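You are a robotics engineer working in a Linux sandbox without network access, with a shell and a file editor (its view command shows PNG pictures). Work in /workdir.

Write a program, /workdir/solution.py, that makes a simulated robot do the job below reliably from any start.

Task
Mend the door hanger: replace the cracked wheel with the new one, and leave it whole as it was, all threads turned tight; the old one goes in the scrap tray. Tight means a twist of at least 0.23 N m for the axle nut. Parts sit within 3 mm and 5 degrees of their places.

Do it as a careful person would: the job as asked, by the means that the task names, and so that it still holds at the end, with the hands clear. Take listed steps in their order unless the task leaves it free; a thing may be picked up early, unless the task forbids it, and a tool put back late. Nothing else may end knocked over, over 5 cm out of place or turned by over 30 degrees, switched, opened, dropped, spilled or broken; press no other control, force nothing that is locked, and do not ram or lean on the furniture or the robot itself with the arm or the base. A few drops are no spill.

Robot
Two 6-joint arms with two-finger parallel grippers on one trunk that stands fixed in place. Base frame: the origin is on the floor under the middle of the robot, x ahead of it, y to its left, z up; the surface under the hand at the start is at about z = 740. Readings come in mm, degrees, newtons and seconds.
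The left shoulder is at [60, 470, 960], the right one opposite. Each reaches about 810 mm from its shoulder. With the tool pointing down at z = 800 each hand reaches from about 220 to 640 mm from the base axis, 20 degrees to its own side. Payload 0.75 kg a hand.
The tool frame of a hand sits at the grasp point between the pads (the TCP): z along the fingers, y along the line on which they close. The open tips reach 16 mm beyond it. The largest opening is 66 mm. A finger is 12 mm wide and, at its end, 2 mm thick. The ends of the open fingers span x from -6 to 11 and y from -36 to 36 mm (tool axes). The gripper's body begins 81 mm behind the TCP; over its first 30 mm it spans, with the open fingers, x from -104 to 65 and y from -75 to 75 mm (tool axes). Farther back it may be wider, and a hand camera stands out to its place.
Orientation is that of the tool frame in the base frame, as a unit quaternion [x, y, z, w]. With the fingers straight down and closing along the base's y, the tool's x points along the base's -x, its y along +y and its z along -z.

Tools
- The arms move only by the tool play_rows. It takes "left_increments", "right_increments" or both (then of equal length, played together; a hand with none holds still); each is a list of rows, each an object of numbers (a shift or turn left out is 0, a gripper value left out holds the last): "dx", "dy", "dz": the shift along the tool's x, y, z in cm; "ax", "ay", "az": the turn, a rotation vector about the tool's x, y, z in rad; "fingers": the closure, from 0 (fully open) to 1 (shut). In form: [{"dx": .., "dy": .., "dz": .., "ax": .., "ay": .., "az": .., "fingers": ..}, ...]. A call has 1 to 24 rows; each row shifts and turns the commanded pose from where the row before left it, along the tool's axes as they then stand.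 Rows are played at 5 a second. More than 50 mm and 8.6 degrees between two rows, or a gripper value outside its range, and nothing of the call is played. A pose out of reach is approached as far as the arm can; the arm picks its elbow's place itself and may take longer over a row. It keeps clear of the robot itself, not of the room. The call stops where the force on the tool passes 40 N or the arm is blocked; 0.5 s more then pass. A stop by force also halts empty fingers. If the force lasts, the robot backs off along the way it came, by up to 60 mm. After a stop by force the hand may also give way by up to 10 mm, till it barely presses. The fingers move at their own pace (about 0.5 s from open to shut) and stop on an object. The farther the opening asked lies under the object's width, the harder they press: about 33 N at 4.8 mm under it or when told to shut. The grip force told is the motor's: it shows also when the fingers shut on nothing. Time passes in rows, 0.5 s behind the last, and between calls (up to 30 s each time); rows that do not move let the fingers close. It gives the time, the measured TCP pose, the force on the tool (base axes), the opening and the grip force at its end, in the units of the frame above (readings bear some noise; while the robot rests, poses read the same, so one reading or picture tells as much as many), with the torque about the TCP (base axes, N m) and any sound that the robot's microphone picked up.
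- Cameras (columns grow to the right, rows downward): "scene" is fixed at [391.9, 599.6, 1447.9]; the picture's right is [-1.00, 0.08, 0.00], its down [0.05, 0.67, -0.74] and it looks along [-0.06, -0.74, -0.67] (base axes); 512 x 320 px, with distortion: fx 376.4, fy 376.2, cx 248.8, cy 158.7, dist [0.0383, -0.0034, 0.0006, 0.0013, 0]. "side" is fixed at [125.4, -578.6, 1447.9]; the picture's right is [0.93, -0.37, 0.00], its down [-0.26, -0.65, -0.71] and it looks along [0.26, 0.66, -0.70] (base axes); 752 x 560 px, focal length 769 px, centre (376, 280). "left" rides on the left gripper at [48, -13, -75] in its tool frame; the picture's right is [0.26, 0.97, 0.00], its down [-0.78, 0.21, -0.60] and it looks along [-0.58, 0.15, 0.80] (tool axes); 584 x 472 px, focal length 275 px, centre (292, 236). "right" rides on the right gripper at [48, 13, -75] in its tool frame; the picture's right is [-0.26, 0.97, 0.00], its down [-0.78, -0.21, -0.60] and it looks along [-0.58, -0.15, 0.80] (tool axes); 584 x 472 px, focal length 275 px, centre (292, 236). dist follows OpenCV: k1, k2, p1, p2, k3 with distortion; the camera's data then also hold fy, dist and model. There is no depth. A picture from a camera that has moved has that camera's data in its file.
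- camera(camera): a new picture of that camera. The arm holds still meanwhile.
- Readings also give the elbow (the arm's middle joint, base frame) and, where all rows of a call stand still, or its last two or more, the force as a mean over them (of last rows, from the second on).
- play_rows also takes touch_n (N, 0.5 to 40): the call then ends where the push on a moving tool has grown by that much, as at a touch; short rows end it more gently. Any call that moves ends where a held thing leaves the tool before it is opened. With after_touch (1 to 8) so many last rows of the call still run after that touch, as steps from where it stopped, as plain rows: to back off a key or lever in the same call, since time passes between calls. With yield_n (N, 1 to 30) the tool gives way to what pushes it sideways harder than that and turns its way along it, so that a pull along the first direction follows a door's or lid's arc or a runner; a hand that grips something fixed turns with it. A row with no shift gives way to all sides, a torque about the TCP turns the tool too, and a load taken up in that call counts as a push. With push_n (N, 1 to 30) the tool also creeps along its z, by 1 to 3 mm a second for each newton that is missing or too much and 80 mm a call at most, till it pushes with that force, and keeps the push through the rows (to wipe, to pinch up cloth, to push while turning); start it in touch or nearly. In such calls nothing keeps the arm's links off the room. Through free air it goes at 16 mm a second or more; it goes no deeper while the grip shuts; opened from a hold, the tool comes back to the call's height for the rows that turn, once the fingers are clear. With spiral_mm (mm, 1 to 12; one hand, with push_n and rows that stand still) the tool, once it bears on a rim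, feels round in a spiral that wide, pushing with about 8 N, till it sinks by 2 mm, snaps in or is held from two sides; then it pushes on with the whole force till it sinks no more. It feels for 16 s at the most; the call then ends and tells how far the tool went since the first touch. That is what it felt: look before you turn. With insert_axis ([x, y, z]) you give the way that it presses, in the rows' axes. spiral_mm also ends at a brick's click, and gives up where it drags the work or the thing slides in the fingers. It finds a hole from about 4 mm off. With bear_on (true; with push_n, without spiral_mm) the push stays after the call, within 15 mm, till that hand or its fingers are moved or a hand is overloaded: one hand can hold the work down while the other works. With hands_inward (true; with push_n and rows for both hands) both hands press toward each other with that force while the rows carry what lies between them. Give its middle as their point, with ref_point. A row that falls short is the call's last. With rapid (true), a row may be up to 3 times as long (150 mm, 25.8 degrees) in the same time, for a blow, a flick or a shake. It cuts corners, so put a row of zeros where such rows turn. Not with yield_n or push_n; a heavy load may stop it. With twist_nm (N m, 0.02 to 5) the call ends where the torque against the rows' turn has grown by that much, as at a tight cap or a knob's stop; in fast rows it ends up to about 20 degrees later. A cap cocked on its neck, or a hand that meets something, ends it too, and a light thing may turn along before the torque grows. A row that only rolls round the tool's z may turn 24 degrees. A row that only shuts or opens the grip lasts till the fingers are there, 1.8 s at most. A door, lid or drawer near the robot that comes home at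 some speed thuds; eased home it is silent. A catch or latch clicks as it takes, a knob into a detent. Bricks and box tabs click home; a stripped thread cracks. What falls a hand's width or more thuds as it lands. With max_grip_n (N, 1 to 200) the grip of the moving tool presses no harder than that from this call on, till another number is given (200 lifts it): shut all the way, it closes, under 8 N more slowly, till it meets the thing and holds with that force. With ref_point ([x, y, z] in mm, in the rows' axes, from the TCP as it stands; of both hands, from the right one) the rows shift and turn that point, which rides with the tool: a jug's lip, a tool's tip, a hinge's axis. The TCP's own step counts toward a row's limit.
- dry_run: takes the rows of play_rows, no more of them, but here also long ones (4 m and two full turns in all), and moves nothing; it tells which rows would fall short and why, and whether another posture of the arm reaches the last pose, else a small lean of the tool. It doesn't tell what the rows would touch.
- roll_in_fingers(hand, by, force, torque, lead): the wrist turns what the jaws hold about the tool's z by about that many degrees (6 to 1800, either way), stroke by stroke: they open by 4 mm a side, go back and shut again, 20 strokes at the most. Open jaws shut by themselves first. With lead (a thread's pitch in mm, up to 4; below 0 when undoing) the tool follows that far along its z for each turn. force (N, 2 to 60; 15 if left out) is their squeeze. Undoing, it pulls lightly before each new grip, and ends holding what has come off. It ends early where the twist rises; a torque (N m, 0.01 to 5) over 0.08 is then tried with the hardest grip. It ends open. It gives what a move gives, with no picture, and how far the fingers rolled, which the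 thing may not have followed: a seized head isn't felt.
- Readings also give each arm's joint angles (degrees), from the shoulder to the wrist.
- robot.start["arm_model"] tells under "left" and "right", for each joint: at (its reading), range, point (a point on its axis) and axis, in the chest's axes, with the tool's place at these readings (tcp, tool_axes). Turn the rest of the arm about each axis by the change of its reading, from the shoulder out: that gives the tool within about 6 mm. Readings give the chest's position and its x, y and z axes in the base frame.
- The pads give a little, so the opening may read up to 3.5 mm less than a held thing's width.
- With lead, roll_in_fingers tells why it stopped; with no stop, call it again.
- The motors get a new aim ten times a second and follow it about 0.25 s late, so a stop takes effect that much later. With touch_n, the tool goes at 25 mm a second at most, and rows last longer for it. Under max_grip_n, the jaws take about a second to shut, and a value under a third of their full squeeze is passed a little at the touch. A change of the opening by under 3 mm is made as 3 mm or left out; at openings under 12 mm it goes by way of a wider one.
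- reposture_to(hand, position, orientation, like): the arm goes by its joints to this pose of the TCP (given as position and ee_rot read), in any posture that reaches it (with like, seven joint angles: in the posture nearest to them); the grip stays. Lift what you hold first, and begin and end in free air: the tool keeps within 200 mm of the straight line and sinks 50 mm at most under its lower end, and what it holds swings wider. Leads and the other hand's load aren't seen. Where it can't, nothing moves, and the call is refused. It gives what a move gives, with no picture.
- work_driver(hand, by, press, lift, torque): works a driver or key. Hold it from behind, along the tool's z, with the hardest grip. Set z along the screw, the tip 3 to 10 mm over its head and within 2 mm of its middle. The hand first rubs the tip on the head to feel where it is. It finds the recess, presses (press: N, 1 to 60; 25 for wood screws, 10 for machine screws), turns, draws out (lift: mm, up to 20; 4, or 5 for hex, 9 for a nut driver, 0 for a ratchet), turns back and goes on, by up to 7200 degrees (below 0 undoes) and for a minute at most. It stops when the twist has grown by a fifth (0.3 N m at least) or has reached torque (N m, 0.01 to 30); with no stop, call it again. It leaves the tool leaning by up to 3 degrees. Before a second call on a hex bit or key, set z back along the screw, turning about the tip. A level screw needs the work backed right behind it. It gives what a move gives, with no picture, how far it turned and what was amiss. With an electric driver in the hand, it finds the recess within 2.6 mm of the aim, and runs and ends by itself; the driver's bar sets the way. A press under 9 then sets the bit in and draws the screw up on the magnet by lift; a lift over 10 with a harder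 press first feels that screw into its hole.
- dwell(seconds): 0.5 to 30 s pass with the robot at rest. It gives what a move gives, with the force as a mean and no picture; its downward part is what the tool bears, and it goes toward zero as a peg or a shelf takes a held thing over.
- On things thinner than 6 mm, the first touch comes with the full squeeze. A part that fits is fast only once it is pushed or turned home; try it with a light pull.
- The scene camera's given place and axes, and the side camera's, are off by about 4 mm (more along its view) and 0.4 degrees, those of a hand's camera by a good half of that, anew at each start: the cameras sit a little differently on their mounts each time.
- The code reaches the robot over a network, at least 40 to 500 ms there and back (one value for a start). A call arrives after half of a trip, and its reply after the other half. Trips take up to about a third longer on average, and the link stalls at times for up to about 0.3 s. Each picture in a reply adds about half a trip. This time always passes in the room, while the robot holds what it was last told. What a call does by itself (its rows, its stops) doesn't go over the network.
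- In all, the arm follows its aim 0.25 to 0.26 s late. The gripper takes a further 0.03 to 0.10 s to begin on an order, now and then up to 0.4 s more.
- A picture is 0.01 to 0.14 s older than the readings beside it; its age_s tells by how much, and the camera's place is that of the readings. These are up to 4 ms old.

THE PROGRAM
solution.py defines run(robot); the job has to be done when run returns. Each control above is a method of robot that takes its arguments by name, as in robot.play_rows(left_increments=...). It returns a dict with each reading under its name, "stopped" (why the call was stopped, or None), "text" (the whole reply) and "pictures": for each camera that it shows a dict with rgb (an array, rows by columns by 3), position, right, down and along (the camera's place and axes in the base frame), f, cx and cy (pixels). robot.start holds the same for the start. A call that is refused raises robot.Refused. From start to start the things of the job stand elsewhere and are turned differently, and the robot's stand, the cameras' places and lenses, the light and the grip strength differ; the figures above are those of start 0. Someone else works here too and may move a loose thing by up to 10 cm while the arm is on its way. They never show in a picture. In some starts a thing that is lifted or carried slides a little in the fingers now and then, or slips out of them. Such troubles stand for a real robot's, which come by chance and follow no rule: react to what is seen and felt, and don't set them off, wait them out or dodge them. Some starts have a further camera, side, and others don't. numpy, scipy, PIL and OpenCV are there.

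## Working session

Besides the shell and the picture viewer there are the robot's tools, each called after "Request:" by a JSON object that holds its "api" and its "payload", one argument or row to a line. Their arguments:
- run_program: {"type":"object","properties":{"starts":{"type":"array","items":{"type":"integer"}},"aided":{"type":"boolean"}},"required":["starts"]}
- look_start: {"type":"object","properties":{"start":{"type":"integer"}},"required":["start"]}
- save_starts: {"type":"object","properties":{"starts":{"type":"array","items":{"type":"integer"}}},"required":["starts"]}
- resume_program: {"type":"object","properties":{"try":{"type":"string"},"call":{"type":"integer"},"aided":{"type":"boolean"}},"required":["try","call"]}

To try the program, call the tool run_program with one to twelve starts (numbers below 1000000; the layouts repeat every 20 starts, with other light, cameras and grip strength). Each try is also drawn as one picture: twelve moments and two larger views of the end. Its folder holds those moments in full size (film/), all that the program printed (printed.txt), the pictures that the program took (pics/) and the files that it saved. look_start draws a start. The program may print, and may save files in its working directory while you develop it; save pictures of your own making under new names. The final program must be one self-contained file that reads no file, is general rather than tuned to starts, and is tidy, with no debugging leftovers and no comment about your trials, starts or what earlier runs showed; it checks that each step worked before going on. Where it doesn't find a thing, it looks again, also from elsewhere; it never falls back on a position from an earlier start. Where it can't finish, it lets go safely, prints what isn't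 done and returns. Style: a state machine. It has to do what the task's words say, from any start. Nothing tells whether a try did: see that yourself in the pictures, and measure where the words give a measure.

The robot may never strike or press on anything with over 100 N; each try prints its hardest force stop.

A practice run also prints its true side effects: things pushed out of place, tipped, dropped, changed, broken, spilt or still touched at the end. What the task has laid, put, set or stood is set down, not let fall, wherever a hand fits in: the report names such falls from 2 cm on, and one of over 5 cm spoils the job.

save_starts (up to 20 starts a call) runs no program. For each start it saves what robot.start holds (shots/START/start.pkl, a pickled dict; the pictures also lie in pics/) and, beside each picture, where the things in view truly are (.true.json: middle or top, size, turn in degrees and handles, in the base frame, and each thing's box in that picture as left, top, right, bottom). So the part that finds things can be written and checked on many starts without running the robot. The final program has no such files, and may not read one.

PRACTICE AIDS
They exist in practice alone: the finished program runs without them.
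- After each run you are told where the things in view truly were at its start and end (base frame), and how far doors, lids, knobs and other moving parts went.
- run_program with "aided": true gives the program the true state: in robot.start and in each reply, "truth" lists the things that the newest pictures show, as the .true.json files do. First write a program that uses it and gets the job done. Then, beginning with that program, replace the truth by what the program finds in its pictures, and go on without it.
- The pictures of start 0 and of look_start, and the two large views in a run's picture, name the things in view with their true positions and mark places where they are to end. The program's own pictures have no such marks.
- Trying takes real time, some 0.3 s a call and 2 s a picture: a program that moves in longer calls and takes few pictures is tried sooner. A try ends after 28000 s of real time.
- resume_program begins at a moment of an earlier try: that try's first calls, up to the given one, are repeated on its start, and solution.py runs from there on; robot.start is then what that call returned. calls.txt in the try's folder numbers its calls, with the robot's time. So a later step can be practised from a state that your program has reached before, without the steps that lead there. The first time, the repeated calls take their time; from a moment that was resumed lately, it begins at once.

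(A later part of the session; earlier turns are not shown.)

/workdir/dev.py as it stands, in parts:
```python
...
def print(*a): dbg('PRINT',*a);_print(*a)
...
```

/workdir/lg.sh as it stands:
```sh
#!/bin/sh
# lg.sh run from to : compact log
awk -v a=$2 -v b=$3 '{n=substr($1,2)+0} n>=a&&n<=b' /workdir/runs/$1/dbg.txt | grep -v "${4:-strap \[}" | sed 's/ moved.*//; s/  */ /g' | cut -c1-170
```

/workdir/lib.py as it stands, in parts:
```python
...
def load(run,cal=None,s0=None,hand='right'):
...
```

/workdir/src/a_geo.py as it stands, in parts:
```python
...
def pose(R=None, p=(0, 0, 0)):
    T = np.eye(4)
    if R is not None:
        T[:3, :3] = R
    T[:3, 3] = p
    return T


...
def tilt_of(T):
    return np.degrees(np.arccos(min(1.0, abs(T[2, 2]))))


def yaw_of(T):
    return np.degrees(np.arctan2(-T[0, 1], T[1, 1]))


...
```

Request:
{"api": "run_program", "payload": {
  "starts": [100,101,102,103,105,106,108,109,111,112,113,114],
  "aided": true
}}

```text
start 100: the program ran to its end; ended at 1063 s after 502 calls; force stops 0; side effects: none; picture: runs/030_start100/film.png
truly, at the start (base frame, mm): new wheel middle [397.0, -204.0, 751.0], turned 19.0 degrees; brass collar middle [470.0, -145.0, 809.0], turned -90.0 degrees; cheek plate middle [470.0, -177.0, 818.0], turned -90.0 degrees; axle nut middle [470.0, -145.0, 826.0], turned -90.0 degrees; axle nut middle [470.0, -209.0, 826.0], turned -90.0 degrees; cracked wheel middle [470.0, -145.0, 794.0], turned -90.0 degrees; scrap top [355.0, 138.0, 744.0], turned -96.0 degrees; scrap tray middle [355.0, 138.0, 754.0], turned -96.0 degrees; star knob middle [340.0, 249.0, 754.0], turned 0.0 degrees; thumb nut middle [267.0, 242.0, 749.0], turned 0.0 degrees; brass liner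 middle [420.0, 259.0, 762.0], turned 0.0 degrees; drill bushing middle [480.0, 259.0, 763.0], turned 0.0 degrees; hanger strap middle [470.0, -93.0, 801.0], turned -90.0 degrees; brass liner middle [420.0, 321.0, 762.0], turned 0.0 degrees; star knob middle [340.0, 329.0, 754.0], turned 0.0 degrees; thick washer middle [270.0, 305.0, 744.0], turned 0.0 degrees
truly, at the end (base frame, mm): new wheel middle [469.0, -145.0, 794.0], turned 14.0 degrees; brass collar middle [470.0, -145.0, 809.0], turned -85.0 degrees; cheek plate middle [469.0, -178.0, 818.0], turned -91.0 degrees; axle nut middle [470.0, -145.0, 826.0], turned -141.0 degrees; axle nut middle [469.0, -209.0, 826.0], turned 135.0 degrees; cracked wheel middle [357.0, 139.0, 755.0], turned -90.0 degrees; scrap top [356.0, 137.0, 744.0], turned -96.0 degrees; star knob middle [340.0, 329.0, 754.0], turned 0.0 degrees; keeper bar middle [305.0, 445.0, 751.0], turned -78.0 degrees; thick washer middle [270.0, 365.0, 744.0], turned 0.0 degrees; thick washer middle [270.0, 305.0, 744.0], turned 0.0 degrees; nylon liner middle [348.0, -470.0, 748.0], turned -115.0 degrees; brass liner middle [420.0, 321.0, 762.0], turned 0.0 degrees; star knob middle [340.0, 249.0, 754.0], turned 0.0 degrees; thumb nut middle [267.0, 242.0, 749.0], turned 0.0 degrees; brass liner middle [420.0, 259.0, 762.0], turned 0.0 degrees
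Setback in carry: TEST: let go of the post's nut at [   2. -111.   96.]
Setback in carry: TEST: let go of the axle nut at [ -0.   1. 125.]
The hanger is mended.
calls 503 pics 57 real 1316 wait 1217 undone 0

start 101: the program ran to its end; ended at 1317 s after 586 calls; force stops 0; side effects: none; picture: runs/030_start101/film.png
truly, at the start (base frame, mm): new wheel middle [310.0, -262.0, 751.0], turned -91.0 degrees; cheek plate middle [470.0, -77.0, 818.0], turned -90.0 degrees; axle nut middle [470.0, -45.0, 826.0], turned -90.0 degrees; axle nut middle [470.0, -109.0, 826.0], turned -90.0 degrees; cracked wheel middle [470.0, -45.0, 794.0], turned -90.0 degrees; scrap top [326.0, 188.0, 744.0], turned -117.0 degrees; combination spanner middle [354.0, -53.0, 757.0], turned -87.0 degrees; scrap tray middle [326.0, 188.0, 754.0], turned -117.0 degrees; spanner rest middle [354.0, -53.0, 747.0], turned -87.0 degrees; hanger strap middle [470.0, 7.0, 801.0], turned -90.0 degrees; star knob middle [340.0, 349.0, 754.0], turned 0.0 degrees; brass liner middle [420.0, 359.0, 762.0], turned 0.0 degrees; thumb nut middle [267.0, 342.0, 749.0], turned 0.0 degrees; stop pin middle [540.0, 359.0, 772.0], turned 0.0 degrees; brass liner middle [420.0, 421.0, 762.0], turned 0.0 degrees; bushing holder middle [480.0, 390.0, 752.0], turned -90.0 degrees
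truly, at the end (base frame, mm): new wheel middle [469.0, -45.0, 794.0], turned 151.0 degrees; cheek plate middle [468.0, -77.0, 818.0], turned -91.0 degrees; axle nut middle [469.0, -45.0, 826.0], turned 137.0 degrees; axle nut middle [468.0, -109.0, 826.0], turned -165.0 degrees; cracked wheel middle [327.0, 189.0, 755.0], turned -109.0 degrees; scrap top [327.0, 189.0, 744.0], turned -117.0 degrees; star knob middle [340.0, 349.0, 754.0], turned 0.0 degrees; star knob middle [340.0, 429.0, 754.0], turned 0.0 degrees; thumb nut middle [267.0, 342.0, 749.0], turned 0.0 degrees; nylon liner middle [348.0, -370.0, 748.0], turned -115.0 degrees; thick washer middle [270.0, 405.0, 744.0], turned 0.0 degrees; brass liner middle [420.0, 359.0, 762.0], turned 0.0 degrees; brass liner middle [420.0, 421.0, 762.0], turned 0.0 degrees; rubber buffer middle [290.0, -470.0, 749.0], turned 0.0 degrees; nylon liner middle [360.0, -445.0, 748.0], turned -75.0 degrees; thick washer middle [270.0, 465.0, 744.0], turned 0.0 degrees
Setback in carry: TEST: let go of the axle nut at [ 14. -29. 117.]
Setback in carry: TEST: let go of the cheek plate at [ -0. -57. 125.]
Setback in carry: TEST: let go of the cracked wheel at [-21.  52.  84.]
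Setback in carry: TEST: let go of the cracked wheel at [-22.  56.  80.]
The hanger is mended.
calls 587 pics 72 real 1552 wait 1396 undone 0

start 102: the program ran to its end; ended at 1295 s after 565 calls; force stops 0; side effects: none; picture: runs/030_start102/film.png
truly, at the start (base frame, mm): new wheel middle [418.0, -280.0, 751.0], turned -167.0 degrees; brass collar middle [470.0, -45.0, 809.0], turned -90.0 degrees; cheek plate middle [470.0, -77.0, 818.0], turned -90.0 degrees; axle nut middle [470.0, -45.0, 826.0], turned -90.0 degrees; axle nut middle [470.0, -109.0, 826.0], turned -90.0 degrees; cracked wheel middle [470.0, -45.0, 794.0], turned -90.0 degrees; scrap top [358.0, 241.0, 744.0], turned -79.0 degrees; combination spanner middle [315.0, -94.0, 757.0], turned -109.0 degrees; spanner rest middle [315.0, -94.0, 747.0], turned -109.0 degrees; hanger strap middle [470.0, 7.0, 801.0], turned -90.0 degrees; scrap tray middle [358.0, 241.0, 754.0], turned -79.0 degrees; star knob middle [340.0, 349.0, 754.0], turned 0.0 degrees; brass liner middle [420.0, 359.0, 762.0], turned 0.0 degrees; drill bushing middle [480.0, 359.0, 763.0], turned 0.0 degrees; thumb nut middle [267.0, 342.0, 749.0], turned 0.0 degrees; stop pin middle [540.0, 359.0, 772.0], turned 0.0 degrees
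truly, at the end (base frame, mm): new wheel middle [469.0, -45.0, 794.0], turned -138.0 degrees; brass collar middle [469.0, -45.0, 809.0], turned -108.0 degrees; cheek plate middle [469.0, -77.0, 818.0], turned -92.0 degrees; axle nut middle [469.0, -44.0, 826.0], turned 175.0 degrees; axle nut middle [469.0, -108.0, 826.0], turned 76.0 degrees; cracked wheel middle [361.0, 237.0, 755.0], turned -12.0 degrees; scrap top [358.0, 238.0, 744.0], turned -79.0 degrees; star knob middle [340.0, 349.0, 754.0], turned 0.0 degrees; thumb nut middle [267.0, 342.0, 749.0], turned 0.0 degrees; thick washer middle [270.0, 405.0, 744.0], turned 0.0 degrees; nylon liner middle [348.0, -370.0, 748.0], turned -115.0 degrees; brass liner middle [420.0, 359.0, 762.0], turned 0.0 degrees; rubber buffer middle [290.0, -470.0, 749.0], turned 0.0 degrees; nylon liner middle [360.0, -445.0, 748.0], turned -75.0 degrees; scrap tray middle [358.0, 238.0, 754.0], turned -79.0 degrees; drill bushing middle [480.0, 359.0, 763.0], turned 0.0 degrees
Setback in carry: TEST: let go of the collar at [-21. -17. 123.]
Setback in carry: TEST: let go of the post's nut at [  0. -63. 129.]
The hanger is mended.
calls 566 pics 61 real 1541 wait 1406 undone 0

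start 103: the program ran to its end; ended at 0 s after 1 calls; force stops 0; side effects: none; picture: runs/030_start103/film.png
truly, at the start (base frame, mm): new wheel middle [416.0, -343.0, 751.0], turned -125.0 degrees; cheek plate middle [520.0, -127.0, 818.0], turned -90.0 degrees; axle nut middle [520.0, -95.0, 826.0], turned -90.0 degrees; axle nut middle [520.0, -159.0, 826.0], turned -90.0 degrees; cracked wheel middle [520.0, -95.0, 794.0], turned -90.0 degrees; scrap top [334.0, 152.0, 744.0], turned -71.0 degrees; scrap tray middle [334.0, 152.0, 754.0], turned -71.0 degrees; slide bar middle [385.0, -665.0, 748.0], turned -85.0 degrees; star knob middle [390.0, 299.0, 754.0], turned 0.0 degrees; thumb nut middle [317.0, 292.0, 749.0], turned 0.0 degrees; hanger strap middle [520.0, -43.0, 801.0], turned -90.0 degrees; brass liner middle [470.0, 309.0, 762.0], turned 0.0 degrees; combination spanner middle [417.0, -112.0, 757.0], turned -64.0 degrees; spanner rest middle [416.0, -113.0, 747.0], turned -64.0 degrees; drill bushing middle [530.0, 309.0, 763.0], turned 0.0 degrees; thick washer middle [320.0, 355.0, 744.0], turned 0.0 degrees
truly, at the end (base frame, mm): new wheel middle [416.0, -343.0, 751.0], turned -125.0 degrees; cheek plate middle [520.0, -127.0, 818.0], turned -90.0 degrees; axle nut middle [520.0, -95.0, 826.0], turned -90.0 degrees; axle nut middle [520.0, -159.0, 826.0], turned -90.0 degrees; cracked wheel middle [520.0, -95.0, 794.0], turned -90.0 degrees; scrap top [334.0, 152.0, 744.0], turned -71.0 degrees; scrap tray middle [334.0, 152.0, 754.0], turned -71.0 degrees; slide bar middle [385.0, -665.0, 748.0], turned -85.0 degrees; star knob middle [390.0, 299.0, 754.0], turned 0.0 degrees; thumb nut middle [317.0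, 292.0, 749.0], turned 0.0 degrees; hanger strap middle [520.0, -43.0, 801.0], turned -90.0 degrees; brass liner middle [470.0, 309.0, 762.0], turned 0.0 degrees; combination spanner middle [417.0, -112.0, 757.0], turned -64.0 degrees; spanner rest middle [416.0, -113.0, 747.0], turned -64.0 degrees; drill bushing middle [530.0, 309.0, 763.0], turned 0.0 degrees; thick washer middle [320.0, 355.0, 744.0], turned 0.0 degrees
overwrite_input=overwrite_input,
                    method=method)
    r = func(a, **kwargs)
    result = _quantile(arr,
                       quantiles=q,
    ...<2 lines>...
                       out=out,
                       weights=wgt)
    slices_having_nans = np.isnan(arr[-1, ...])
                                  ~~~^^^^^^^^^
IndexError: index -1 is out of bounds for axis 0 with size 0

calls 2 pics 1 real 1 wait 1 undone 2

start 105: the program ran to its end; ended at 1174 s after 529 calls; force stops 0; side effects: none; picture: runs/030_start105/film.png
truly, at the start (base frame, mm): new wheel middle [560.0, -69.0, 751.0], turned -178.0 degrees; brass collar middle [470.0, -45.0, 809.0], turned -90.0 degrees; cheek plate middle [470.0, -77.0, 818.0], turned -90.0 degrees; axle nut middle [470.0, -45.0, 826.0], turned -90.0 degrees; axle nut middle [470.0, -109.0, 826.0], turned -90.0 degrees; cracked wheel middle [470.0, -45.0, 794.0], turned -90.0 degrees; scrap top [356.0, 138.0, 744.0], turned -114.0 degrees; scrap tray middle [356.0, 138.0, 754.0], turned -114.0 degrees; hanger strap middle [470.0, 7.0, 801.0], turned -90.0 degrees; combination spanner middle [314.0, -70.0, 757.0], turned -90.0 degrees; spanner rest middle [314.0, -70.0, 747.0], turned -90.0 degrees; star knob middle [340.0, 349.0, 754.0], turned 0.0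 degrees; thumb nut middle [267.0, 342.0, 749.0], turned 0.0 degrees; brass liner middle [420.0, 359.0, 762.0], turned 0.0 degrees; drill bushing middle [480.0, 359.0, 763.0], turned 0.0 degrees; nylon liner middle [348.0, -370.0, 748.0], turned -115.0 degrees
truly, at the end (base frame, mm): new wheel middle [469.0, -45.0, 794.0], turned 172.0 degrees; brass collar middle [470.0, -45.0, 809.0], turned -66.0 degrees; cheek plate middle [469.0, -76.0, 818.0], turned -91.0 degrees; axle nut middle [470.0, -45.0, 826.0], turned -164.0 degrees; axle nut middle [470.0, -109.0, 826.0], turned -163.0 degrees; cracked wheel middle [357.0, 137.0, 755.0], turned -90.0 degrees; scrap top [357.0, 140.0, 744.0], turned -114.0 degrees; star knob middle [340.0, 349.0, 754.0], turned 0.0 degrees; star knob middle [340.0, 429.0, 754.0], turned 0.0 degrees; thumb nut middle [267.0, 342.0, 749.0], turned 0.0 degrees; nylon liner middle [348.0, -370.0, 748.0], turned -115.0 degrees; thick washer middle [270.0, 405.0, 744.0], turned 0.0 degrees; rubber buffer middle [290.0, -470.0, 749.0], turned 0.0 degrees; brass liner middle [420.0, 359.0, 762.0], turned 0.0 degrees; nylon liner middle [360.0, -445.0, 748.0], turned -75.0 degrees; thick washer middle [270.0, 465.0, 744.0], turned 0.0 degrees
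Setback in carry: TEST: let go of the new wheel at [ 75. -20.  95.]
Setback in carry: TEST: let go of the cheek plate at [ -49. -163.   51.]
The hanger is mended.
calls 530 pics 60 real 1458 wait 1335 undone 0

start 106: the program ran to its end; ended at 1614 s after 684 calls; force stops 0; side effects: none; picture: runs/030_start106/film.png
truly, at the start (base frame, mm): new wheel middle [322.0, -224.0, 751.0], turned 172.0 degrees; cheek plate middle [470.0, -77.0, 818.0], turned -90.0 degrees; axle nut middle [470.0, -45.0, 826.0], turned -90.0 degrees; axle nut middle [470.0, -109.0, 826.0], turned -90.0 degrees; cracked wheel middle [470.0, -45.0, 794.0], turned -90.0 degrees; scrap top [369.0, 194.0, 744.0], turned -99.0 degrees; scrap tray middle [369.0, 194.0, 754.0], turned -99.0 degrees; hanger strap middle [470.0, 7.0, 801.0], turned -90.0 degrees; combination spanner middle [356.0, -43.0, 757.0], turned -60.0 degrees; spanner rest middle [356.0, -43.0, 747.0], turned -60.0 degrees; star knob middle [340.0, 349.0, 754.0], turned 0.0 degrees; thumb nut middle [267.0, 342.0, 749.0], turned 0.0 degrees; brass liner middle [420.0, 359.0, 762.0], turned 0.0 degrees; drill bushing middle [480.0, 359.0, 763.0], turned 0.0 degrees; thick washer middle [270.0, 405.0, 744.0], turned 0.0 degrees; stop pin middle [540.0, 359.0, 772.0], turned 0.0 degrees
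truly, at the end (base frame, mm): new wheel middle [469.0, -46.0, 794.0], turned -148.0 degrees; cheek plate middle [468.0, -77.0, 818.0], turned -91.0 degrees; axle nut middle [469.0, -45.0, 826.0], turned -119.0 degrees; axle nut middle [468.0, -109.0, 826.0], turned -106.0 degrees; cracked wheel middle [372.0, 196.0, 755.0], turned -91.0 degrees; scrap top [372.0, 194.0, 744.0], turned -100.0 degrees; star knob middle [340.0, 349.0, 754.0], turned 0.0 degrees; star knob middle [340.0, 429.0, 754.0], turned 0.0 degrees; thumb nut middle [267.0, 342.0, 749.0], turned 0.0 degrees; thick washer middle [270.0, 405.0, 744.0], turned 0.0 degrees; nylon liner middle [348.0, -370.0, 748.0], turned -115.0 degrees; brass liner middle [420.0, 359.0, 762.0], turned 0.0 degrees; brass liner middle [420.0, 421.0, 762.0], turned 0.0 degrees; rubber buffer middle [290.0, -470.0, 749.0], turned 0.0 degrees; thick washer middle [270.0, 465.0, 744.0], turned 0.0 degrees; nylon liner middle [360.0, -445.0, 748.0], turned -75.0 degrees
Setback in carry: TEST: let go of the new wheel at [-67. -94.  80.]
Setback in carry: TEST: let go of the collar at [  25. -114.   66.]
Setback in carry: TEST: let go of the collar at [ -7.  -5. 120.]
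Setback in carry: TEST: let go of the collar at [-12. -11. 123.]
The hanger is mended.
calls 685 pics 77 real 1742 wait 1594 undone 0

start 108: the program ran to its end; ended at 1337 s after 571 calls; force stops 0; side effects: none; picture: runs/030_start108/film.png
truly, at the start (base frame, mm): new wheel middle [460.0, -281.0, 751.0], turned 172.0 degrees; cheek plate middle [520.0, -127.0, 818.0], turned -90.0 degrees; axle nut middle [520.0, -95.0, 826.0], turned -90.0 degrees; axle nut middle [520.0, -159.0, 826.0], turned -90.0 degrees; cracked wheel middle [520.0, -95.0, 794.0], turned -90.0 degrees; scrap top [345.0, 119.0, 744.0], turned -87.0 degrees; scrap tray middle [345.0, 119.0, 754.0], turned -87.0 degrees; combination spanner middle [355.0, -134.0, 757.0], turned -72.0 degrees; spanner rest middle [355.0, -134.0, 747.0], turned -72.0 degrees; hanger strap middle [520.0, -43.0, 801.0], turned -90.0 degrees; thumb nut middle [317.0, 292.0, 749.0], turned 0.0 degrees; star knob middle [390.0, 299.0, 754.0], turned 0.0 degrees; brass liner middle [470.0, 309.0, 762.0], turned 0.0 degrees; nylon liner middle [398.0, -420.0, 748.0], turned -115.0 degrees; thick washer middle [320.0, 355.0, 744.0], turned 0.0 degrees; star knob middle [390.0, 379.0, 754.0], turned 0.0 degrees
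truly, at the end (base frame, mm): new wheel middle [519.0, -95.0, 794.0], turned 140.0 degrees; brass collar middle [519.0, -95.0, 809.0], turned -79.0 degrees; cheek plate middle [518.0, -126.0, 818.0], turned -92.0 degrees; axle nut middle [519.0, -95.0, 826.0], turned -124.0 degrees; axle nut middle [518.0, -159.0, 826.0], turned -109.0 degrees; cracked wheel middle [342.0, 124.0, 755.0], turned -45.0 degrees; scrap top [341.0, 121.0, 744.0], turned -88.0 degrees; star knob middle [390.0, 379.0, 754.0], turned 0.0 degrees; thick washer middle [320.0, 355.0, 744.0], turned 0.0 degrees; thick washer middle [320.0, 415.0, 744.0], turned 0.0 degrees; thumb nut middle [317.0, 292.0, 749.0], turned 0.0 degrees; star knob middle [390.0, 299.0, 754.0], turned 0.0 degrees; nylon liner middle [398.0, -420.0, 748.0], turned -115.0 degrees; keeper bar middle [355.0, 495.0, 751.0], turned -78.0 degrees; brass liner middle [470.0, 371.0, 762.0], turned 0.0 degrees; rubber buffer middle [340.0, -520.0, 749.0], turned 0.0 degrees
Setback in carry: TEST: let go of the cheek plate at [ -51. -132.   70.]
Setback in carry: TEST: let go of the collar at [-34.  25.  98.]
Setback in carry: TEST: let go of the post's nut at [ -3. -62. 130.]
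The hanger is mended.
calls 572 pics 65 real 1621 wait 1507 undone 0

start 109: the program ran to its end; ended at 1333 s after 577 calls; force stops 1, the hardest at 40 N; side effects: none; picture: runs/030_start109/film.png
truly, at the start (base frame, mm): new wheel middle [501.0, -270.0, 751.0], turned 102.0 degrees; cheek plate middle [520.0, -127.0, 818.0], turned -90.0 degrees; axle nut middle [520.0, -95.0, 826.0], turned -90.0 degrees; axle nut middle [520.0, -159.0, 826.0], turned -90.0 degrees; cracked wheel middle [520.0, -95.0, 794.0], turned -90.0 degrees; scrap top [331.0, 118.0, 744.0], turned -95.0 degrees; scrap tray middle [331.0, 118.0, 754.0], turned -95.0 degrees; combination spanner middle [351.0, -87.0, 757.0], turned -115.0 degrees; spanner rest middle [351.0, -87.0, 747.0], turned -115.0 degrees; thumb nut middle [317.0, 292.0, 749.0], turned 0.0 degrees; star knob middle [390.0, 299.0, 754.0], turned 0.0 degrees; hanger strap middle [520.0, -43.0, 801.0], turned -90.0 degrees; brass liner middle [470.0, 309.0, 762.0], turned 0.0 degrees; nylon liner middle [398.0, -420.0, 748.0], turned -115.0 degrees; drill bushing middle [530.0, 309.0, 763.0], turned 0.0 degrees; thick washer middle [320.0, 355.0, 744.0], turned 0.0 degrees
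truly, at the end (base frame, mm): new wheel middle [521.0, -94.0, 794.0], turned -40.0 degrees; cheek plate middle [521.0, -126.0, 818.0], turned -90.0 degrees; axle nut middle [521.0, -94.0, 826.0], turned 136.0 degrees; axle nut middle [522.0, -158.0, 826.0], turned 136.0 degrees; cracked wheel middle [332.0, 119.0, 755.0], turned -122.0 degrees; scrap top [330.0, 119.0, 744.0], turned -95.0 degrees; star knob middle [390.0, 379.0, 754.0], turned 0.0 degrees; thick washer middle [320.0, 355.0, 744.0], turned 0.0 degrees; thick washer middle [320.0, 415.0, 744.0], turned 0.0 degrees; thumb nut middle [317.0, 292.0, 749.0], turned 0.0 degrees; star knob middle [390.0, 299.0, 754.0], turned 0.0 degrees; nylon liner middle [398.0, -420.0, 748.0], turned -115.0 degrees; keeper bar middle [355.0, 495.0, 751.0], turned -78.0 degrees; brass liner middle [470.0, 371.0, 762.0], turned 0.0 degrees; rubber buffer middle [340.0, -520.0, 749.0], turned 0.0 degrees; brass liner middle [470.0, 309.0, 762.0], turned 0.0 degrees
Setback in carry: TEST: let go of the cheek plate at [ -60. -100.   66.]
Setback in carry: TEST: let go of the cracked wheel at [-119.  157.   63.]
Setback in pick: stopped in row 1 (right hand): the force on the tool passed its limit at 40 N (the readings are from after the stop); the commanded pose is now the measured one
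Setback in fit: the cheek plate sticks above its seat
The hanger is mended.
calls 578 pics 75 real 1570 wait 1383 undone 0

start 111: the program ran to its end; ended at 1240 s after 562 calls; force stops 0; side effects: none; picture: runs/030_start111/film.png
truly, at the start (base frame, mm): new wheel middle [439.0, -82.0, 751.0], turned -112.0 degrees; cheek plate middle [520.0, -127.0, 818.0], turned -90.0 degrees; axle nut middle [520.0, -95.0, 826.0], turned -90.0 degrees; axle nut middle [520.0, -159.0, 826.0], turned -90.0 degrees; cracked wheel middle [520.0, -95.0, 794.0], turned -90.0 degrees; scrap top [355.0, 127.0, 744.0], turned -111.0 degrees; scrap tray middle [355.0, 127.0, 754.0], turned -111.0 degrees; combination spanner middle [327.0, -89.0, 757.0], turned -72.0 degrees; spanner rest middle [327.0, -89.0, 747.0], turned -73.0 degrees; thumb nut middle [317.0, 292.0, 749.0], turned 0.0 degrees; star knob middle [390.0, 299.0, 754.0], turned 0.0 degrees; hanger strap middle [520.0, -43.0, 801.0], turned -90.0 degrees; brass liner middle [470.0, 309.0, 762.0], turned 0.0 degrees; thick washer middle [320.0, 355.0, 744.0], turned 0.0 degrees; star knob middle [390.0, 379.0, 754.0], turned 0.0 degrees; nylon liner middle [398.0, -420.0, 748.0], turned -115.0 degrees
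truly, at the end (base frame, mm): new wheel middle [519.0, -95.0, 794.0], turned 95.0 degrees; cheek plate middle [518.0, -127.0, 818.0], turned -91.0 degrees; axle nut middle [519.0, -95.0, 826.0], turned -166.0 degrees; axle nut middle [518.0, -159.0, 826.0], turned 15.0 degrees; cracked wheel middle [358.0, 126.0, 755.0], turned -97.0 degrees; scrap top [355.0, 127.0, 744.0], turned -111.0 degrees; star knob middle [390.0, 379.0, 754.0], turned 0.0 degrees; thick washer middle [320.0, 355.0, 744.0], turned 0.0 degrees; thick washer middle [320.0, 415.0, 744.0], turned 0.0 degrees; thumb nut middle [317.0, 292.0, 749.0], turned 0.0 degrees; star knob middle [390.0, 299.0, 754.0], turned 0.0 degrees; nylon liner middle [398.0, -420.0, 748.0], turned -115.0 degrees; keeper bar middle [355.0, 495.0, 751.0], turned -78.0 degrees; rubber buffer middle [340.0, -520.0, 749.0], turned 0.0 degrees; brass liner middle [470.0, 371.0, 762.0], turned 0.0 degrees; brass liner middle [470.0, 309.0, 762.0], turned 0.0 degrees
Setback in carry: TEST: let go of the new wheel at [-23.   1. 123.]
The hanger is mended.
calls 563 pics 58 real 1592 wait 1473 undone 0

start 112: the program ran to its end; ended at 1379 s after 625 calls; force stops 0; side effects: none; picture: runs/030_start112/film.png
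truly, at the start (base frame, mm): new wheel middle [549.0, -229.0, 751.0], turned 125.0 degrees; cheek plate middle [520.0, -127.0, 818.0], turned -90.0 degrees; axle nut middle [520.0, -95.0, 826.0], turned -90.0 degrees; axle nut middle [520.0, -159.0, 826.0], turned -90.0 degrees; cracked wheel middle [520.0, -95.0, 794.0], turned -90.0 degrees; scrap top [381.0, 146.0, 744.0], turned -63.0 degrees; combination spanner middle [410.0, -87.0, 757.0], turned -85.0 degrees; scrap tray middle [381.0, 146.0, 754.0], turned -63.0 degrees; spanner rest middle [410.0, -88.0, 747.0], turned -85.0 degrees; hanger strap middle [520.0, -43.0, 801.0], turned -90.0 degrees; thumb nut middle [317.0, 292.0, 749.0], turned 0.0 degrees; star knob middle [390.0, 299.0, 754.0], turned 0.0 degrees; brass liner middle [470.0, 309.0, 762.0], turned 0.0 degrees; thick washer middle [320.0, 355.0, 744.0], turned 0.0 degrees; nylon liner middle [398.0, -420.0, 748.0], turned -115.0 degrees; star knob middle [390.0, 379.0, 754.0], turned 0.0 degrees
truly, at the end (base frame, mm): new wheel middle [520.0, -95.0, 794.0], turned 37.0 degrees; cheek plate middle [519.0, -126.0, 818.0], turned 90.0 degrees; axle nut middle [520.0, -95.0, 826.0], turned 120.0 degrees; axle nut middle [520.0, -159.0, 826.0], turned -105.0 degrees; cracked wheel middle [382.0, 145.0, 755.0], turned -73.0 degrees; scrap top [381.0, 146.0, 744.0], turned -63.0 degrees; star knob middle [390.0, 379.0, 754.0], turned 0.0 degrees; thick washer middle [320.0, 355.0, 744.0], turned 0.0 degrees; thick washer middle [320.0, 415.0, 744.0], turned 0.0 degrees; thumb nut middle [317.0, 292.0, 749.0], turned 0.0 degrees; star knob middle [390.0, 299.0, 754.0], turned 0.0 degrees; nylon liner middle [398.0, -420.0, 748.0], turned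 -115.0 degrees; keeper bar middle [355.0, 495.0, 751.0], turned -78.0 degrees; brass liner middle [470.0, 371.0, 762.0], turned 0.0 degrees; rubber buffer middle [340.0, -520.0, 749.0], turned 0.0 degrees; brass liner middle [470.0, 309.0, 762.0], turned 0.0 degrees
Setback in carry: TEST: let go of the cheek plate at [  0. -41. 127.]
Setback in carry: TEST: let go of the cheek plate at [-12. -66. 127.]
Setback in carry: TEST: let go of the cheek plate at [-33. -95. 129.]
Setback in carry: TEST: let go of the cheek plate at [ -20. -137.   75.]
The hanger is mended.
calls 626 pics 82 real 1606 wait 1467 undone 0

start 113: the program ran to its end; ended at 710 s after 324 calls; force stops 1, the hardest at 40 N; side effects: hr outer is still touched; picture: runs/030_start113/film.png
truly, at the start (base frame, mm): new wheel middle [442.0, -184.0, 751.0], turned -95.0 degrees; cheek plate middle [470.0, 23.0, 818.0], turned -90.0 degrees; axle nut middle [470.0, 55.0, 826.0], turned -90.0 degrees; axle nut middle [470.0, -9.0, 826.0], turned -90.0 degrees; cracked wheel middle [470.0, 55.0, 794.0], turned -90.0 degrees; scrap top [344.0, 332.0, 744.0], turned -91.0 degrees; combination spanner middle [315.0, 49.0, 757.0], turned -104.0 degrees; spanner rest middle [315.0, 49.0, 747.0], turned -104.0 degrees; hanger strap middle [470.0, 107.0, 801.0], turned -90.0 degrees; scrap tray middle [344.0, 332.0, 754.0], turned -91.0 degrees; nylon liner middle [348.0, -270.0, 748.0], turned -115.0 degrees; bolt guide middle [480.0, -260.0, 751.0], turned -84.0 degrees; leaflet middle [678.0, 32.0, 873.0], turned -86.0 degrees; star knob middle [340.0, 449.0, 754.0], turned 0.0 degrees; brass liner middle [420.0, 459.0, 762.0], turned 0.0 degrees; nylon liner middle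 [360.0, -345.0, 748.0], turned -75.0 degrees
truly, at the end (base frame, mm): brass collar middle [469.0, 55.0, 779.0], turned -92.0 degrees; new wheel middle [442.0, -184.0, 751.0], turned -95.0 degrees; brass collar middle [385.0, 177.0, 955.0], turned -87.0 degrees; cheek plate middle [559.0, 51.0, 744.0], turned -85.0 degrees; axle nut middle [390.0, 31.0, 744.0], turned -90.0 degrees; axle nut middle [473.0, -82.0, 744.0], turned 179.0 degrees; cracked wheel middle [472.0, 317.0, 751.0], turned -94.0 degrees; scrap top [378.0, 223.0, 744.0], turned -88.0 degrees; hanger strap middle [470.0, 107.0, 801.0], turned -90.0 degrees; scrap tray middle [378.0, 223.0, 754.0], turned -88.0 degrees; combination spanner middle [315.0, 49.0, 757.0], turned -104.0 degrees; spanner rest middle [315.0, 49.0, 747.0], turned -104.0 degrees; rubber buffer middle [290.0, -370.0, 749.0], turned 0.0 degrees; nylon liner middle [360.0, -345.0, 748.0], turned -75.0 degrees; nylon liner middle [348.0, -270.0, 748.0], turned -115.0 degrees; slide bar middle [335.0, -515.0, 748.0], turned -85.0 degrees
Setback in unscrew: stopped in row 5 (right hand): the held thing left the tool; the commanded pose is now the measured one
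Setback in carry: stopped in row 4 (right hand): the held thing left the tool; the commanded pose is now the measured one
Setback in carry: TEST: let go of the post's nut at [   4. -100.  117.]
Setback in carry: TEST: let go of the cheek plate at [ 18.   3. 128.]
Setback in carry: TEST: let go of the collar at [-24.  47.  96.]
Setback in carry: TEST: let go of the cracked wheel at [-94. 248.  65.]
Setback in carry: stopped in row 7 (left hand): the force on the tool passed its limit at 40 N (the readings are from after the stop); the commanded pose is now the measured one
Setback in set_down: something is in the way under the collar
Setback in carry: there is no place for the collar
Setback in carry: there is no place for the collar
Setback in carry: there is no place for the collar
Setback in carry: there is no place for the collar
Setback in carry: there is no place for the collar
Setback in carry: there is no place for the collar
Setback in carry: there is no place for the collar
Setback in carry: there is no place for the collar
Setback in carry: there is no place for the collar
^^^^
KeyboardInterrupt: calls

calls 325 pics 44 real 933 wait 818 undone 8

start 114: the program ran to its end; ended at 1247 s after 577 calls; force stops 0; side effects: none; picture: runs/030_start114/film.png
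truly, at the start (base frame, mm): new wheel middle [473.0, -272.0, 751.0], turned -32.0 degrees; brass collar middle [470.0, -45.0, 809.0], turned -90.0 degrees; cheek plate middle [470.0, -77.0, 818.0], turned -90.0 degrees; axle nut middle [470.0, -45.0, 826.0], turned -90.0 degrees; axle nut middle [470.0, -109.0, 826.0], turned -90.0 degrees; cracked wheel middle [470.0, -45.0, 794.0], turned -90.0 degrees; scrap top [336.0, 215.0, 744.0], turned -58.0 degrees; scrap tray middle [336.0, 215.0, 754.0], turned -58.0 degrees; combination spanner middle [348.0, -12.0, 757.0], turned -101.0 degrees; spanner rest middle [348.0, -12.0, 747.0], turned -101.0 degrees; hanger strap middle [470.0, 7.0, 801.0], turned -90.0 degrees; star knob middle [340.0, 349.0, 754.0], turned 0.0 degrees; thumb nut middle [267.0, 342.0, 749.0], turned 0.0 degrees; brass liner middle [420.0, 359.0, 762.0], turned 0.0 degrees; nylon liner middle [348.0, -370.0, 748.0], turned -115.0 degrees; drill bushing middle [480.0, 359.0, 763.0], turned 0.0 degrees
truly, at the end (base frame, mm): new wheel middle [470.0, -45.0, 794.0], turned -171.0 degrees; brass collar middle [470.0, -45.0, 809.0], turned -169.0 degrees; cheek plate middle [470.0, -78.0, 818.0], turned -90.0 degrees; axle nut middle [470.0, -45.0, 826.0], turned -103.0 degrees; axle nut middle [470.0, -109.0, 826.0], turned -43.0 degrees; cracked wheel middle [338.0, 219.0, 755.0], turned -152.0 degrees; scrap top [335.0, 217.0, 744.0], turned -58.0 degrees; star knob middle [340.0, 349.0, 754.0], turned 0.0 degrees; star knob middle [340.0, 429.0, 754.0], turned 0.0 degrees; thumb nut middle [267.0, 342.0, 749.0], turned 0.0 degrees; thick washer middle [270.0, 405.0, 744.0], turned 0.0 degrees; nylon liner middle [348.0, -370.0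, 748.0], turned -115.0 degrees; brass liner middle [420.0, 359.0, 762.0], turned 0.0 degrees; brass liner middle [420.0, 421.0, 762.0], turned 0.0 degrees; rubber buffer middle [290.0, -470.0, 749.0], turned 0.0 degrees; thick washer middle [270.0, 465.0, 744.0], turned 0.0 degrees
Setback in carry: TEST: let go of the post's nut at [   2. -129.   51.]
Setback in carry: TEST: let go of the cheek plate at [ -96. -140.   54.]
Setback in carry: TEST: let go of the collar at [-128. -116.   52.]
Setback in carry: TEST: let go of the cracked wheel at [-69. 194.  65.]
Setback in fit: the cheek plate sticks above its seat
The hanger is mended.
calls 578 pics 66 real 1513 wait 1371 undone 0
```

```bash
cd /workdir; python3 - <<'E'
from lib import *
for f in sorted(glob.glob('runs/030_*/log.pkl')):
    s=pickle.load(open(f,'rb'))[0][2]
    print(f[9:17],*[(np.round(s[h+'_position']).astype(int).tolist(),round(tilt_of(pose(Rotation.from_quat(s[h+'_ee_rot']).as_matrix()))),round(yaw_of(pose(Rotation.from_quat(s[h+'_ee_rot']).as_matrix())))) for h in('left','right')],s['chest position'])
E
./lg.sh 030_start113 262 310 "strap \[\|learn\|settled\|grasp" | cut -c1-140
```

```text
start100 ([341, 96, 981], 1, 0) ([333, -254, 1097], 1, 0) [0.0, 0.1, 960.1]
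start101 ([382, 171, 981], 1, 0) ([335, -115, 982], 1, 0) [-0.1, 0.1, 959.9]
start102 ([360, 213, 1056], 1, 0) ([341, -94, 1046], 1, 0) [-0.1, -0.0, 960.2]
start103 ([340, 101, 1021], 1, 0) ([307, -739, 1054], 2, 0) [0.0, 0.3, 960.0]
start105 ([336, 111, 981], 1, 0) ([330, -128, 1041], 1, 0) [-0.1, -0.0, 960.0]
start106 ([333, 119, 981], 1, 0) ([274, -95, 1064], 1, 0) [0.0, 0.1, 960.0]
start108 ([345, 83, 1009], 1, 0) ([359, -215, 1053], 1, 0) [-0.0, 0.1, 960.0]
start109 ([340, 98, 1043], 1, 0) ([356, -220, 1058], 1, 0) [-0.0, -0.2, 960.1]
start111 ([279, 80, 1073], 1, 0) ([308, -176, 1109], 1, 0) [0.1, -0.0, 960.2]
start112 ([281, 71, 1048], 1, 0) ([324, -142, 1061], 1, 0) [0.1, -0.0, 960.0]
start113 ([349, 230, 1077], 1, 0) ([350, -48, 1020], 1, 0) [0.1, -0.0, 960.1]
start114 ([331, 125, 1015], 1, 0) ([331, -125, 1029], 1, 0) [0.1, 0.0, 959.9]
[263] PRINT Setback in carry: TEST: let go of the collar at [-24. 47. 96.]
[263] == recover the collar bench left t=767
[263] == search the collar bench left t=767
[264] fly left [-25.24 48.49 170. ] yaw -160.0 lean 0.0 slack 53.61 at [-23.59 47.89 173.69]
[266] fly left [-25.24 48.49 170. ] yaw -20.0 lean 0.0 slack 53.71 at [-24.88 49.2 168.82]
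[267] spot brass collar pic [34, 35] share 0.99 merit 0.89 [-24.91 42.96 37.47] tilt 12.03 yaw 102.22 ERR [ 0.09 -0.04 -0.53] 18
[268] fly left [-24.91 42.96 111.92] yaw -20.0 lean 0.0 slack 62.19 at [-24.6 42.62 113.98]
[269] track brass collar pic [36] share 1.0 merit 1.05 [-24.16 42.96 36.31] tilt 14.92 yaw 102.38 ERR [ 0.84 -0.04 -1.69] 18
[269] == pick the cracked wheel tray left t=783
[270] fly left [ 0.85 -1.87 105.9 ] yaw -45.62 lean 8.0 slack 41.55 at [ 0.44 -0.19 104.02]
[271] track cracked wheel pic [37] share 0.98 merit 0.56 [-1.63 0.04 54.21] tilt 0.07 yaw -0.59 ERR [0.4 0.04 0.21] 0
[272] go [ 0.01 -1.64 103.99] miss [ 0.47 -0.55 1.2 0.19 0.27 -0.21] F [ 17.73 -18.18 -2.03] w 65.8
[273] go [ 0.02 -1.64 87.1 ] miss [ 0.39 0.81 -0.87 -0. 0.14 0.15] F [ 1.32 -0.73 4.04] w 65.8
[274] go [ 0.01 -1.64 61.1 ] miss [-1.22 0.93 0.18 0.14 -0.09 0.07] F [ 0.73 -1.29 4.16] w 65.8
[278] grip 0 53.6 31.1
[279] go [ 0.07 -2.05 118.78] miss [-0.34 -1.39 0.23 -0.21 0.07 -0.03] F [-1.44 1.57 -8.33] w 53.6
[279] == carry the cracked wheel tray left t=800
[280] go [ 0.41 -0.67 122.62] miss [ 0.29 -0.12 0.64 0.02 0.01 0.01] F [-1.09 0.99 -8.81] w 53.6
[283] PRINT Setback in carry: TEST: let go of the cracked wheel at [-94. 248. 65.]
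[283] == recover the cracked wheel tray left t=811
[284] go [-93.64 248.08 84.13] miss [-4. 1.4 -7.43 0.58 1.5 0.02] F [ -1.26 0.91 -10.31] w 53.6
[284] == carry the cracked wheel tray left t=813
[285] fly left [-121.16 276.67 41.78] yaw -44.81 lean 8.41 slack 311.98 at [-121.02 275.18 42.61]
[286] track cracked wheel pic [38] share 0.38 merit 0.21 [-124.96 279.23 28.59] tilt 4.13 yaw 0.09 ERR [-6.93 7.23 11.59] 5
[286] track cracked wheel pic [38] share 0.54 merit 0.01 [-124.34 276.26 27.14] tilt 5.46 yaw -12.13 ERR [-6.3 4.25 10.15] 5
[287] fly left [-92.16 144.04 37.68] yaw -44.82 lean 8.41 slack 216.25 at [-92.49 146.6 43.63]
[288] track cracked wheel pic [39] share 0.28 merit 0.25 [-96.41 150.74 31.01] tilt 3.38 yaw -0.26 ERR [-7.37 7.74 12.01] 9
[288] track cracked wheel pic [39] share 0.52 merit 0.07 [-95.67 147.53 29.37] tilt 9.17 yaw -12.09 ERR [-6.63 4.52 10.37] 9
[289] STOPPED stopped in row 7 (left hand): the force on the tool passed its limit at 40 N (the readings are from after the stop); the comma
[290] PRINT Setback in carry: stopped in row 7 (left hand): the force on the tool passed its limit at 40 N (the readings are from after the 
[290] == recover the cracked wheel bench left t=830
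[291] go [-62.56 187.09 77.8 ] miss [-2.08 0.22 -2.8 0.21 0.98 -0.07] F [-1.26 1.23 -9.61] w 53.4
[291] == carry the cracked wheel bench left t=833
[292] fly left [ 1.89 262.01 37.68] yaw -44.82 lean 8.39 slack 192.25 at [ -0.44 261.98 41.67]
[293] track cracked wheel pic [40] share 0.36 merit 0.16 [ -5.72 267.37 25.43] tilt 9.9 yaw -0.44 ERR [-2.68 4.37 6.43] 8
[293] track cracked wheel pic [40] share 0.94 merit 0.6 [ -3.7 263.81 19.34] tilt 8.08 yaw 3.97 ERR [-0.67 0.82 0.33] 8
[293] == set_down the cracked wheel bench left t=837
[294] go [ -0.02 262.89 41.78] miss [ 0.75 0.01 3.78 -0.16 -0.11 0.19] F [ 7.16 -2.94 -4.29] w 53.4
[295] go [ -0.02 262.89 31.78] miss [-0.44 0.63 -2.51 0.19 0.11 0.26] F [-10.04 3.3 11.22] w 53.4
[296] go [ -0.02 262.89 31.78] miss [-1.95 1.35 -2.72 0.14 0.57 -0.01] F [-3.92 2.22 14.46] w 53.4
[297] grip 66.0 66.0 0.1
[297] == confirm the cracked wheel bench left t=847
[298] go [ -0.54 262.6 56.5 ] miss [-2.4 0.2 -3.86 0.28 0.97 -0.16] F [ 1.08 -0.51 -7.62] w 66.0
[299] fly left [ -0.54 262.6 73.31] yaw -48.76 lean 14.91 slack 215.66 at [ -1.17 263.37 74.62]
[300] track cracked wheel pic [41] share 0.99 merit 0.86 [ 2.19 262.47 10.91] tilt 0.21 yaw 0.23 ERR [ 0.23 0.47 -0.09] 0
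[300] == pick the collar bench left t=851
[301] fly left [-22.78 41.42 95.25] yaw -17.52 lean 7.61 slack 75.17 at [-21. 42.18 96.08]
[302] track brass collar pic [42] share 0.93 merit 1.1 [-24.1 43.12 36.04] tilt 15.31 yaw 102.44 ERR [ 0.9 0.12 -1.96] 18
[303] go [-22.81 41.53 96.07] miss [ 0.66 0.34 1.02 -0.14 -0.12 0.18] F [ 11.49 -12. -3.54] w 36.0
[304] go [-23.1 40.63 61.54] miss [-0.33 1.71 -4.86 0.52 0.12 0.25] F [ 2.96 -3.18 4.39] w 36.0
[305] go [-22.81 41.53 49.98] miss [ 0.54 0.07 0.01 -0.18 0.01 -0.19] F [ 0.36 -2.34 7.55] w 36.0
[306] grip 0 24.6 30.7
[307] go [-21.69 44. 69.4 ] miss [ -3.6 4. -15.11 1.71 1.51 -0.1 ] F [-1.21 1.93 -7.63] w 24.6
[307] == carry the collar bench left t=870
[308] fly left [-78.65 126.46 36.99] yaw -14.73 lean 8.11 slack 139.73 at [-77.13 123.66 42.95]
[309] track brass collar pic [43] share 0.79 merit 0.69 [-81.97 125.11 31.64] tilt 2.42 yaw 105.02 ERR [ 0.03 0.11 -0.36] 0
[309] == set_down the collar bench left t=875
[310] go [-77.62 120.73 23.3 ] miss [ -5.25 2.18 -13.78 1.28 1.29 -0.06] F [ 3.93 -1.75 18.3 ] w 23.8
```

```bash
cd /workdir && ./lg.sh 030_start113 311 318 "strap \[\|learn\|settled\|grasp" | cut -c1-140; for r in 030_start109 030_start114; do ./lg.sh $r 0 9999 "strap \[\|learn\|grasp" | grep -B9 -A3 "PRINT.*force on the tool\|sticks above" | cut -c1-130; done
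```

```text
[311] go [-77.62 120.73 13.3 ] miss [-10.37 9.05 -20. 1.98 2.14 -0.07] F [-11.22 10.55 19.08] w 22.2
[312] go [-77.62 120.73 13.3 ] miss [-11.27 8.14 -19.7 1.99 2.54 -0.04] F [ 2.88 -2.17 19.79] w 22.2
[312] PRINT Setback in set_down: something is in the way under the collar
[312] == recover the collar bench left t=885
[313] go [-66.35 112.59 52. ] miss [ -9.6 7. -20.18 2.02 2.54 0.05] F [ 0.09 0.47 -7.26] w 22.0
[313] == carry the collar bench left t=888
[314] fly left [-77.62 120.73 35.3 ] yaw -14.78 lean 5.58 slack 143.7 at [-76.53 120.47 41.48]
[315] track brass collar pic [44] share 0.75 merit 0.36 [-81.73 122.03 39.04] tilt 1.17 yaw 105.09 ERR [ 0.27 0.03 -1.96] 3
[315] PRINT Setback in carry: there is no place for the collar
[315] == recover the collar bench left t=892
[316] go [-76.52 120.46 60.49] miss [ 0.29 0.35 0.25 0.07 -0.16 0. ] F [-1.8 1.55 -8.01] w 22.0
[316] == carry the collar bench left t=896
[316] PRINT Setback in carry: there is no place for the collar
[316] == recover the collar bench left t=897
[317] go [-76.81 120.11 79.23] miss [-0.25 0.39 -0.96 0.07 -0.05 0.11] F [-0.83 1.13 -7.66] w 22.0
[317] == carry the collar bench left t=901
[317] PRINT Setback in carry: there is no place for the collar
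[317] == recover the collar bench left t=902
[318] go [-76.56 119.72 99.19] miss [ 0.55 -0.15 -0.82 0.07 -0. 0.03] F [-0.42 0.66 -7.77] w 22.0
[318] == carry the collar bench left t=905
[318] PRINT Setback in carry: there is no place for the collar
[318] == recover the collar bench left t=906
[299] track new wheel pic [46] share 0.89 merit 0.63 [ 0.11 -0.05 54.5 ] tilt 0.24 yaw 165.24 ERR [ 0.08 -0.04 0.5 ] 0
[299] == pick the collar seat right t=936
[300] fly right [-156.92 -125.81 61.77] yaw -154.97 lean 8.41 slack 233.45 at [-155.6 -125.44 63.46]
[301] track brass collar pic [47] share 0.97 merit 1.11 [-152.26 -123.59 3.35] tilt 0.8 yaw 8.18 ERR [ 0.74 0.41 -0.65] 0
[302] go [-157.57 -124.34 63.46] miss [-0.45 -0.28 1.73 -0.38 -0.03 -0.09] F [-6.82 -7.21 1.42] w 35.7
[303] go [-157.57 -124.33 27.99] miss [ 2.11 1.9 2.27 0.64 -0.41 0.13] F [2.55 1.62 4.73] w 35.7
[304] go [-157.57 -124.34 16.39] miss [ 0.38 -0.5 0.46 -0.04 0.03 0.28] F [-6.8 -4.56 7.44] w 36.0
[304] settled 0 [ 0.38 -0.5 0.46 -0.04 0.03 0.28]
[305] STOPPED stopped in row 1 (right hand): the force on the tool passed its limit at 40 N (the readings are from after the stop)
[306] PRINT Setback in pick: stopped in row 1 (right hand): the force on the tool passed its limit at 40 N (the readings are from 
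[306] == recover the collar seat right t=949
[307] grip 38.7 38.6 0.1
[307] == pick the collar seat right t=950
--
[341] go [-86.1 -97.99 61.59] miss [ 0.09 -0.12 -0.03 -0.09 0.07 -0.03] F [ 0.11 0.09 -9.63] w 35.7
[342] fly right [ 0.35 -36.45 112.02] yaw -89.77 lean 0.27 slack 21.72 at [ 0.02 -37.09 120.74]
[343] track cheek plate pic [52] share 0.98 merit 0.79 [ 0.24 -33.78 105.98] tilt 0.82 yaw 0.24 ERR [-0.76 0.22 1.08] 179
[343] == fit the cheek plate seat right t=1031
[344] go [ -0.38 -36.18 114.52] miss [ 1.69 0.26 3.4 0.39 -0.15 0.15] F [5.33 4.37 0.31] w 35.7
[349] settled 5 [-0.3 0.15 -1.74 -0.11 -0.11 0.04]
[350] go [ -0.38 -36.18 102.52] miss [ 0.4 0.16 2.17 -0.03 -0.24 0.03] F [3.78 2.61 2.79] w 35.7
[351] go [ -0.38 -36.18 90.73] miss [-0.57 0.33 -2.65 -0.06 0.15 0.02] F [12.07 8.15 11.97] w 35.7
[352] go [ -0.38 -36.18 90.73] miss [-1.58 -1.91 -4.9 -0.32 0.5 0. ] F [-20.81 -15.38 -2.56] w 35.7
[352] PRINT Setback in fit: the cheek plate sticks above its seat
[352] == recover the cheek plate seat right t=1055
[353] go [ 1.21 -34.27 119.5 ] miss [-0.79 -0.75 0.3 -0.12 0.32 -0.1 ] F [-1.48 -1.14 -8.65] w 35.7
[353] == carry the cheek plate seat right t=1058
[365] == carry the cheek plate seat right t=1006
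[367] fly right [ 0.05 -36.53 110.81] yaw -90.28 lean 0.29 slack 34.39 at [ -0.34 -36.67 118.74]
[368] track cheek plate pic [49] share 0.96 merit 0.77 [ -0.25 -33.31 105.5 ] tilt 0.37 yaw 0.04 ERR [-0.25 -0.31 0.6 ] 1
[368] == fit the cheek plate seat right t=1017
[369] go [ -0.31 -36.69 113.02] miss [-0.25 0.05 0.03 -0.12 0.2 0.2 ] F [3.37 3.58 2.6 ] w 35.6
[369] settled 0 [-0.25 0.05 -0.97 -0.12 0.2 0.2 ]
[370] go [ -0.31 -36.69 101.02] miss [-0.03 -0.29 1.26 0.03 0.06 -0.03] F [3.62 3.21 2.41] w 35.6
[371] go [ -0.31 -36.69 89.22] miss [-0.1 -0.37 -2.79 -0.09 -0.37 -0.14] F [5.93 6.39 9.2 ] w 35.6
[372] go [ -0.31 -36.69 89.22] miss [-1.6 -1.55 -8.14 -0.87 0.73 -0.11] F [16.49 15.87 -4.82] w 35.6
[372] PRINT Setback in fit: the cheek plate sticks above its seat
[372] == recover the cheek plate seat right t=1030
[373] go [ 1.29 -35.15 117.97] miss [-0.03 0.25 0.09 0.06 0.2 -0.09] F [ 0.76 0.05 -8.8 ] w 35.6
[373] == carry the cheek plate seat right t=1033
```

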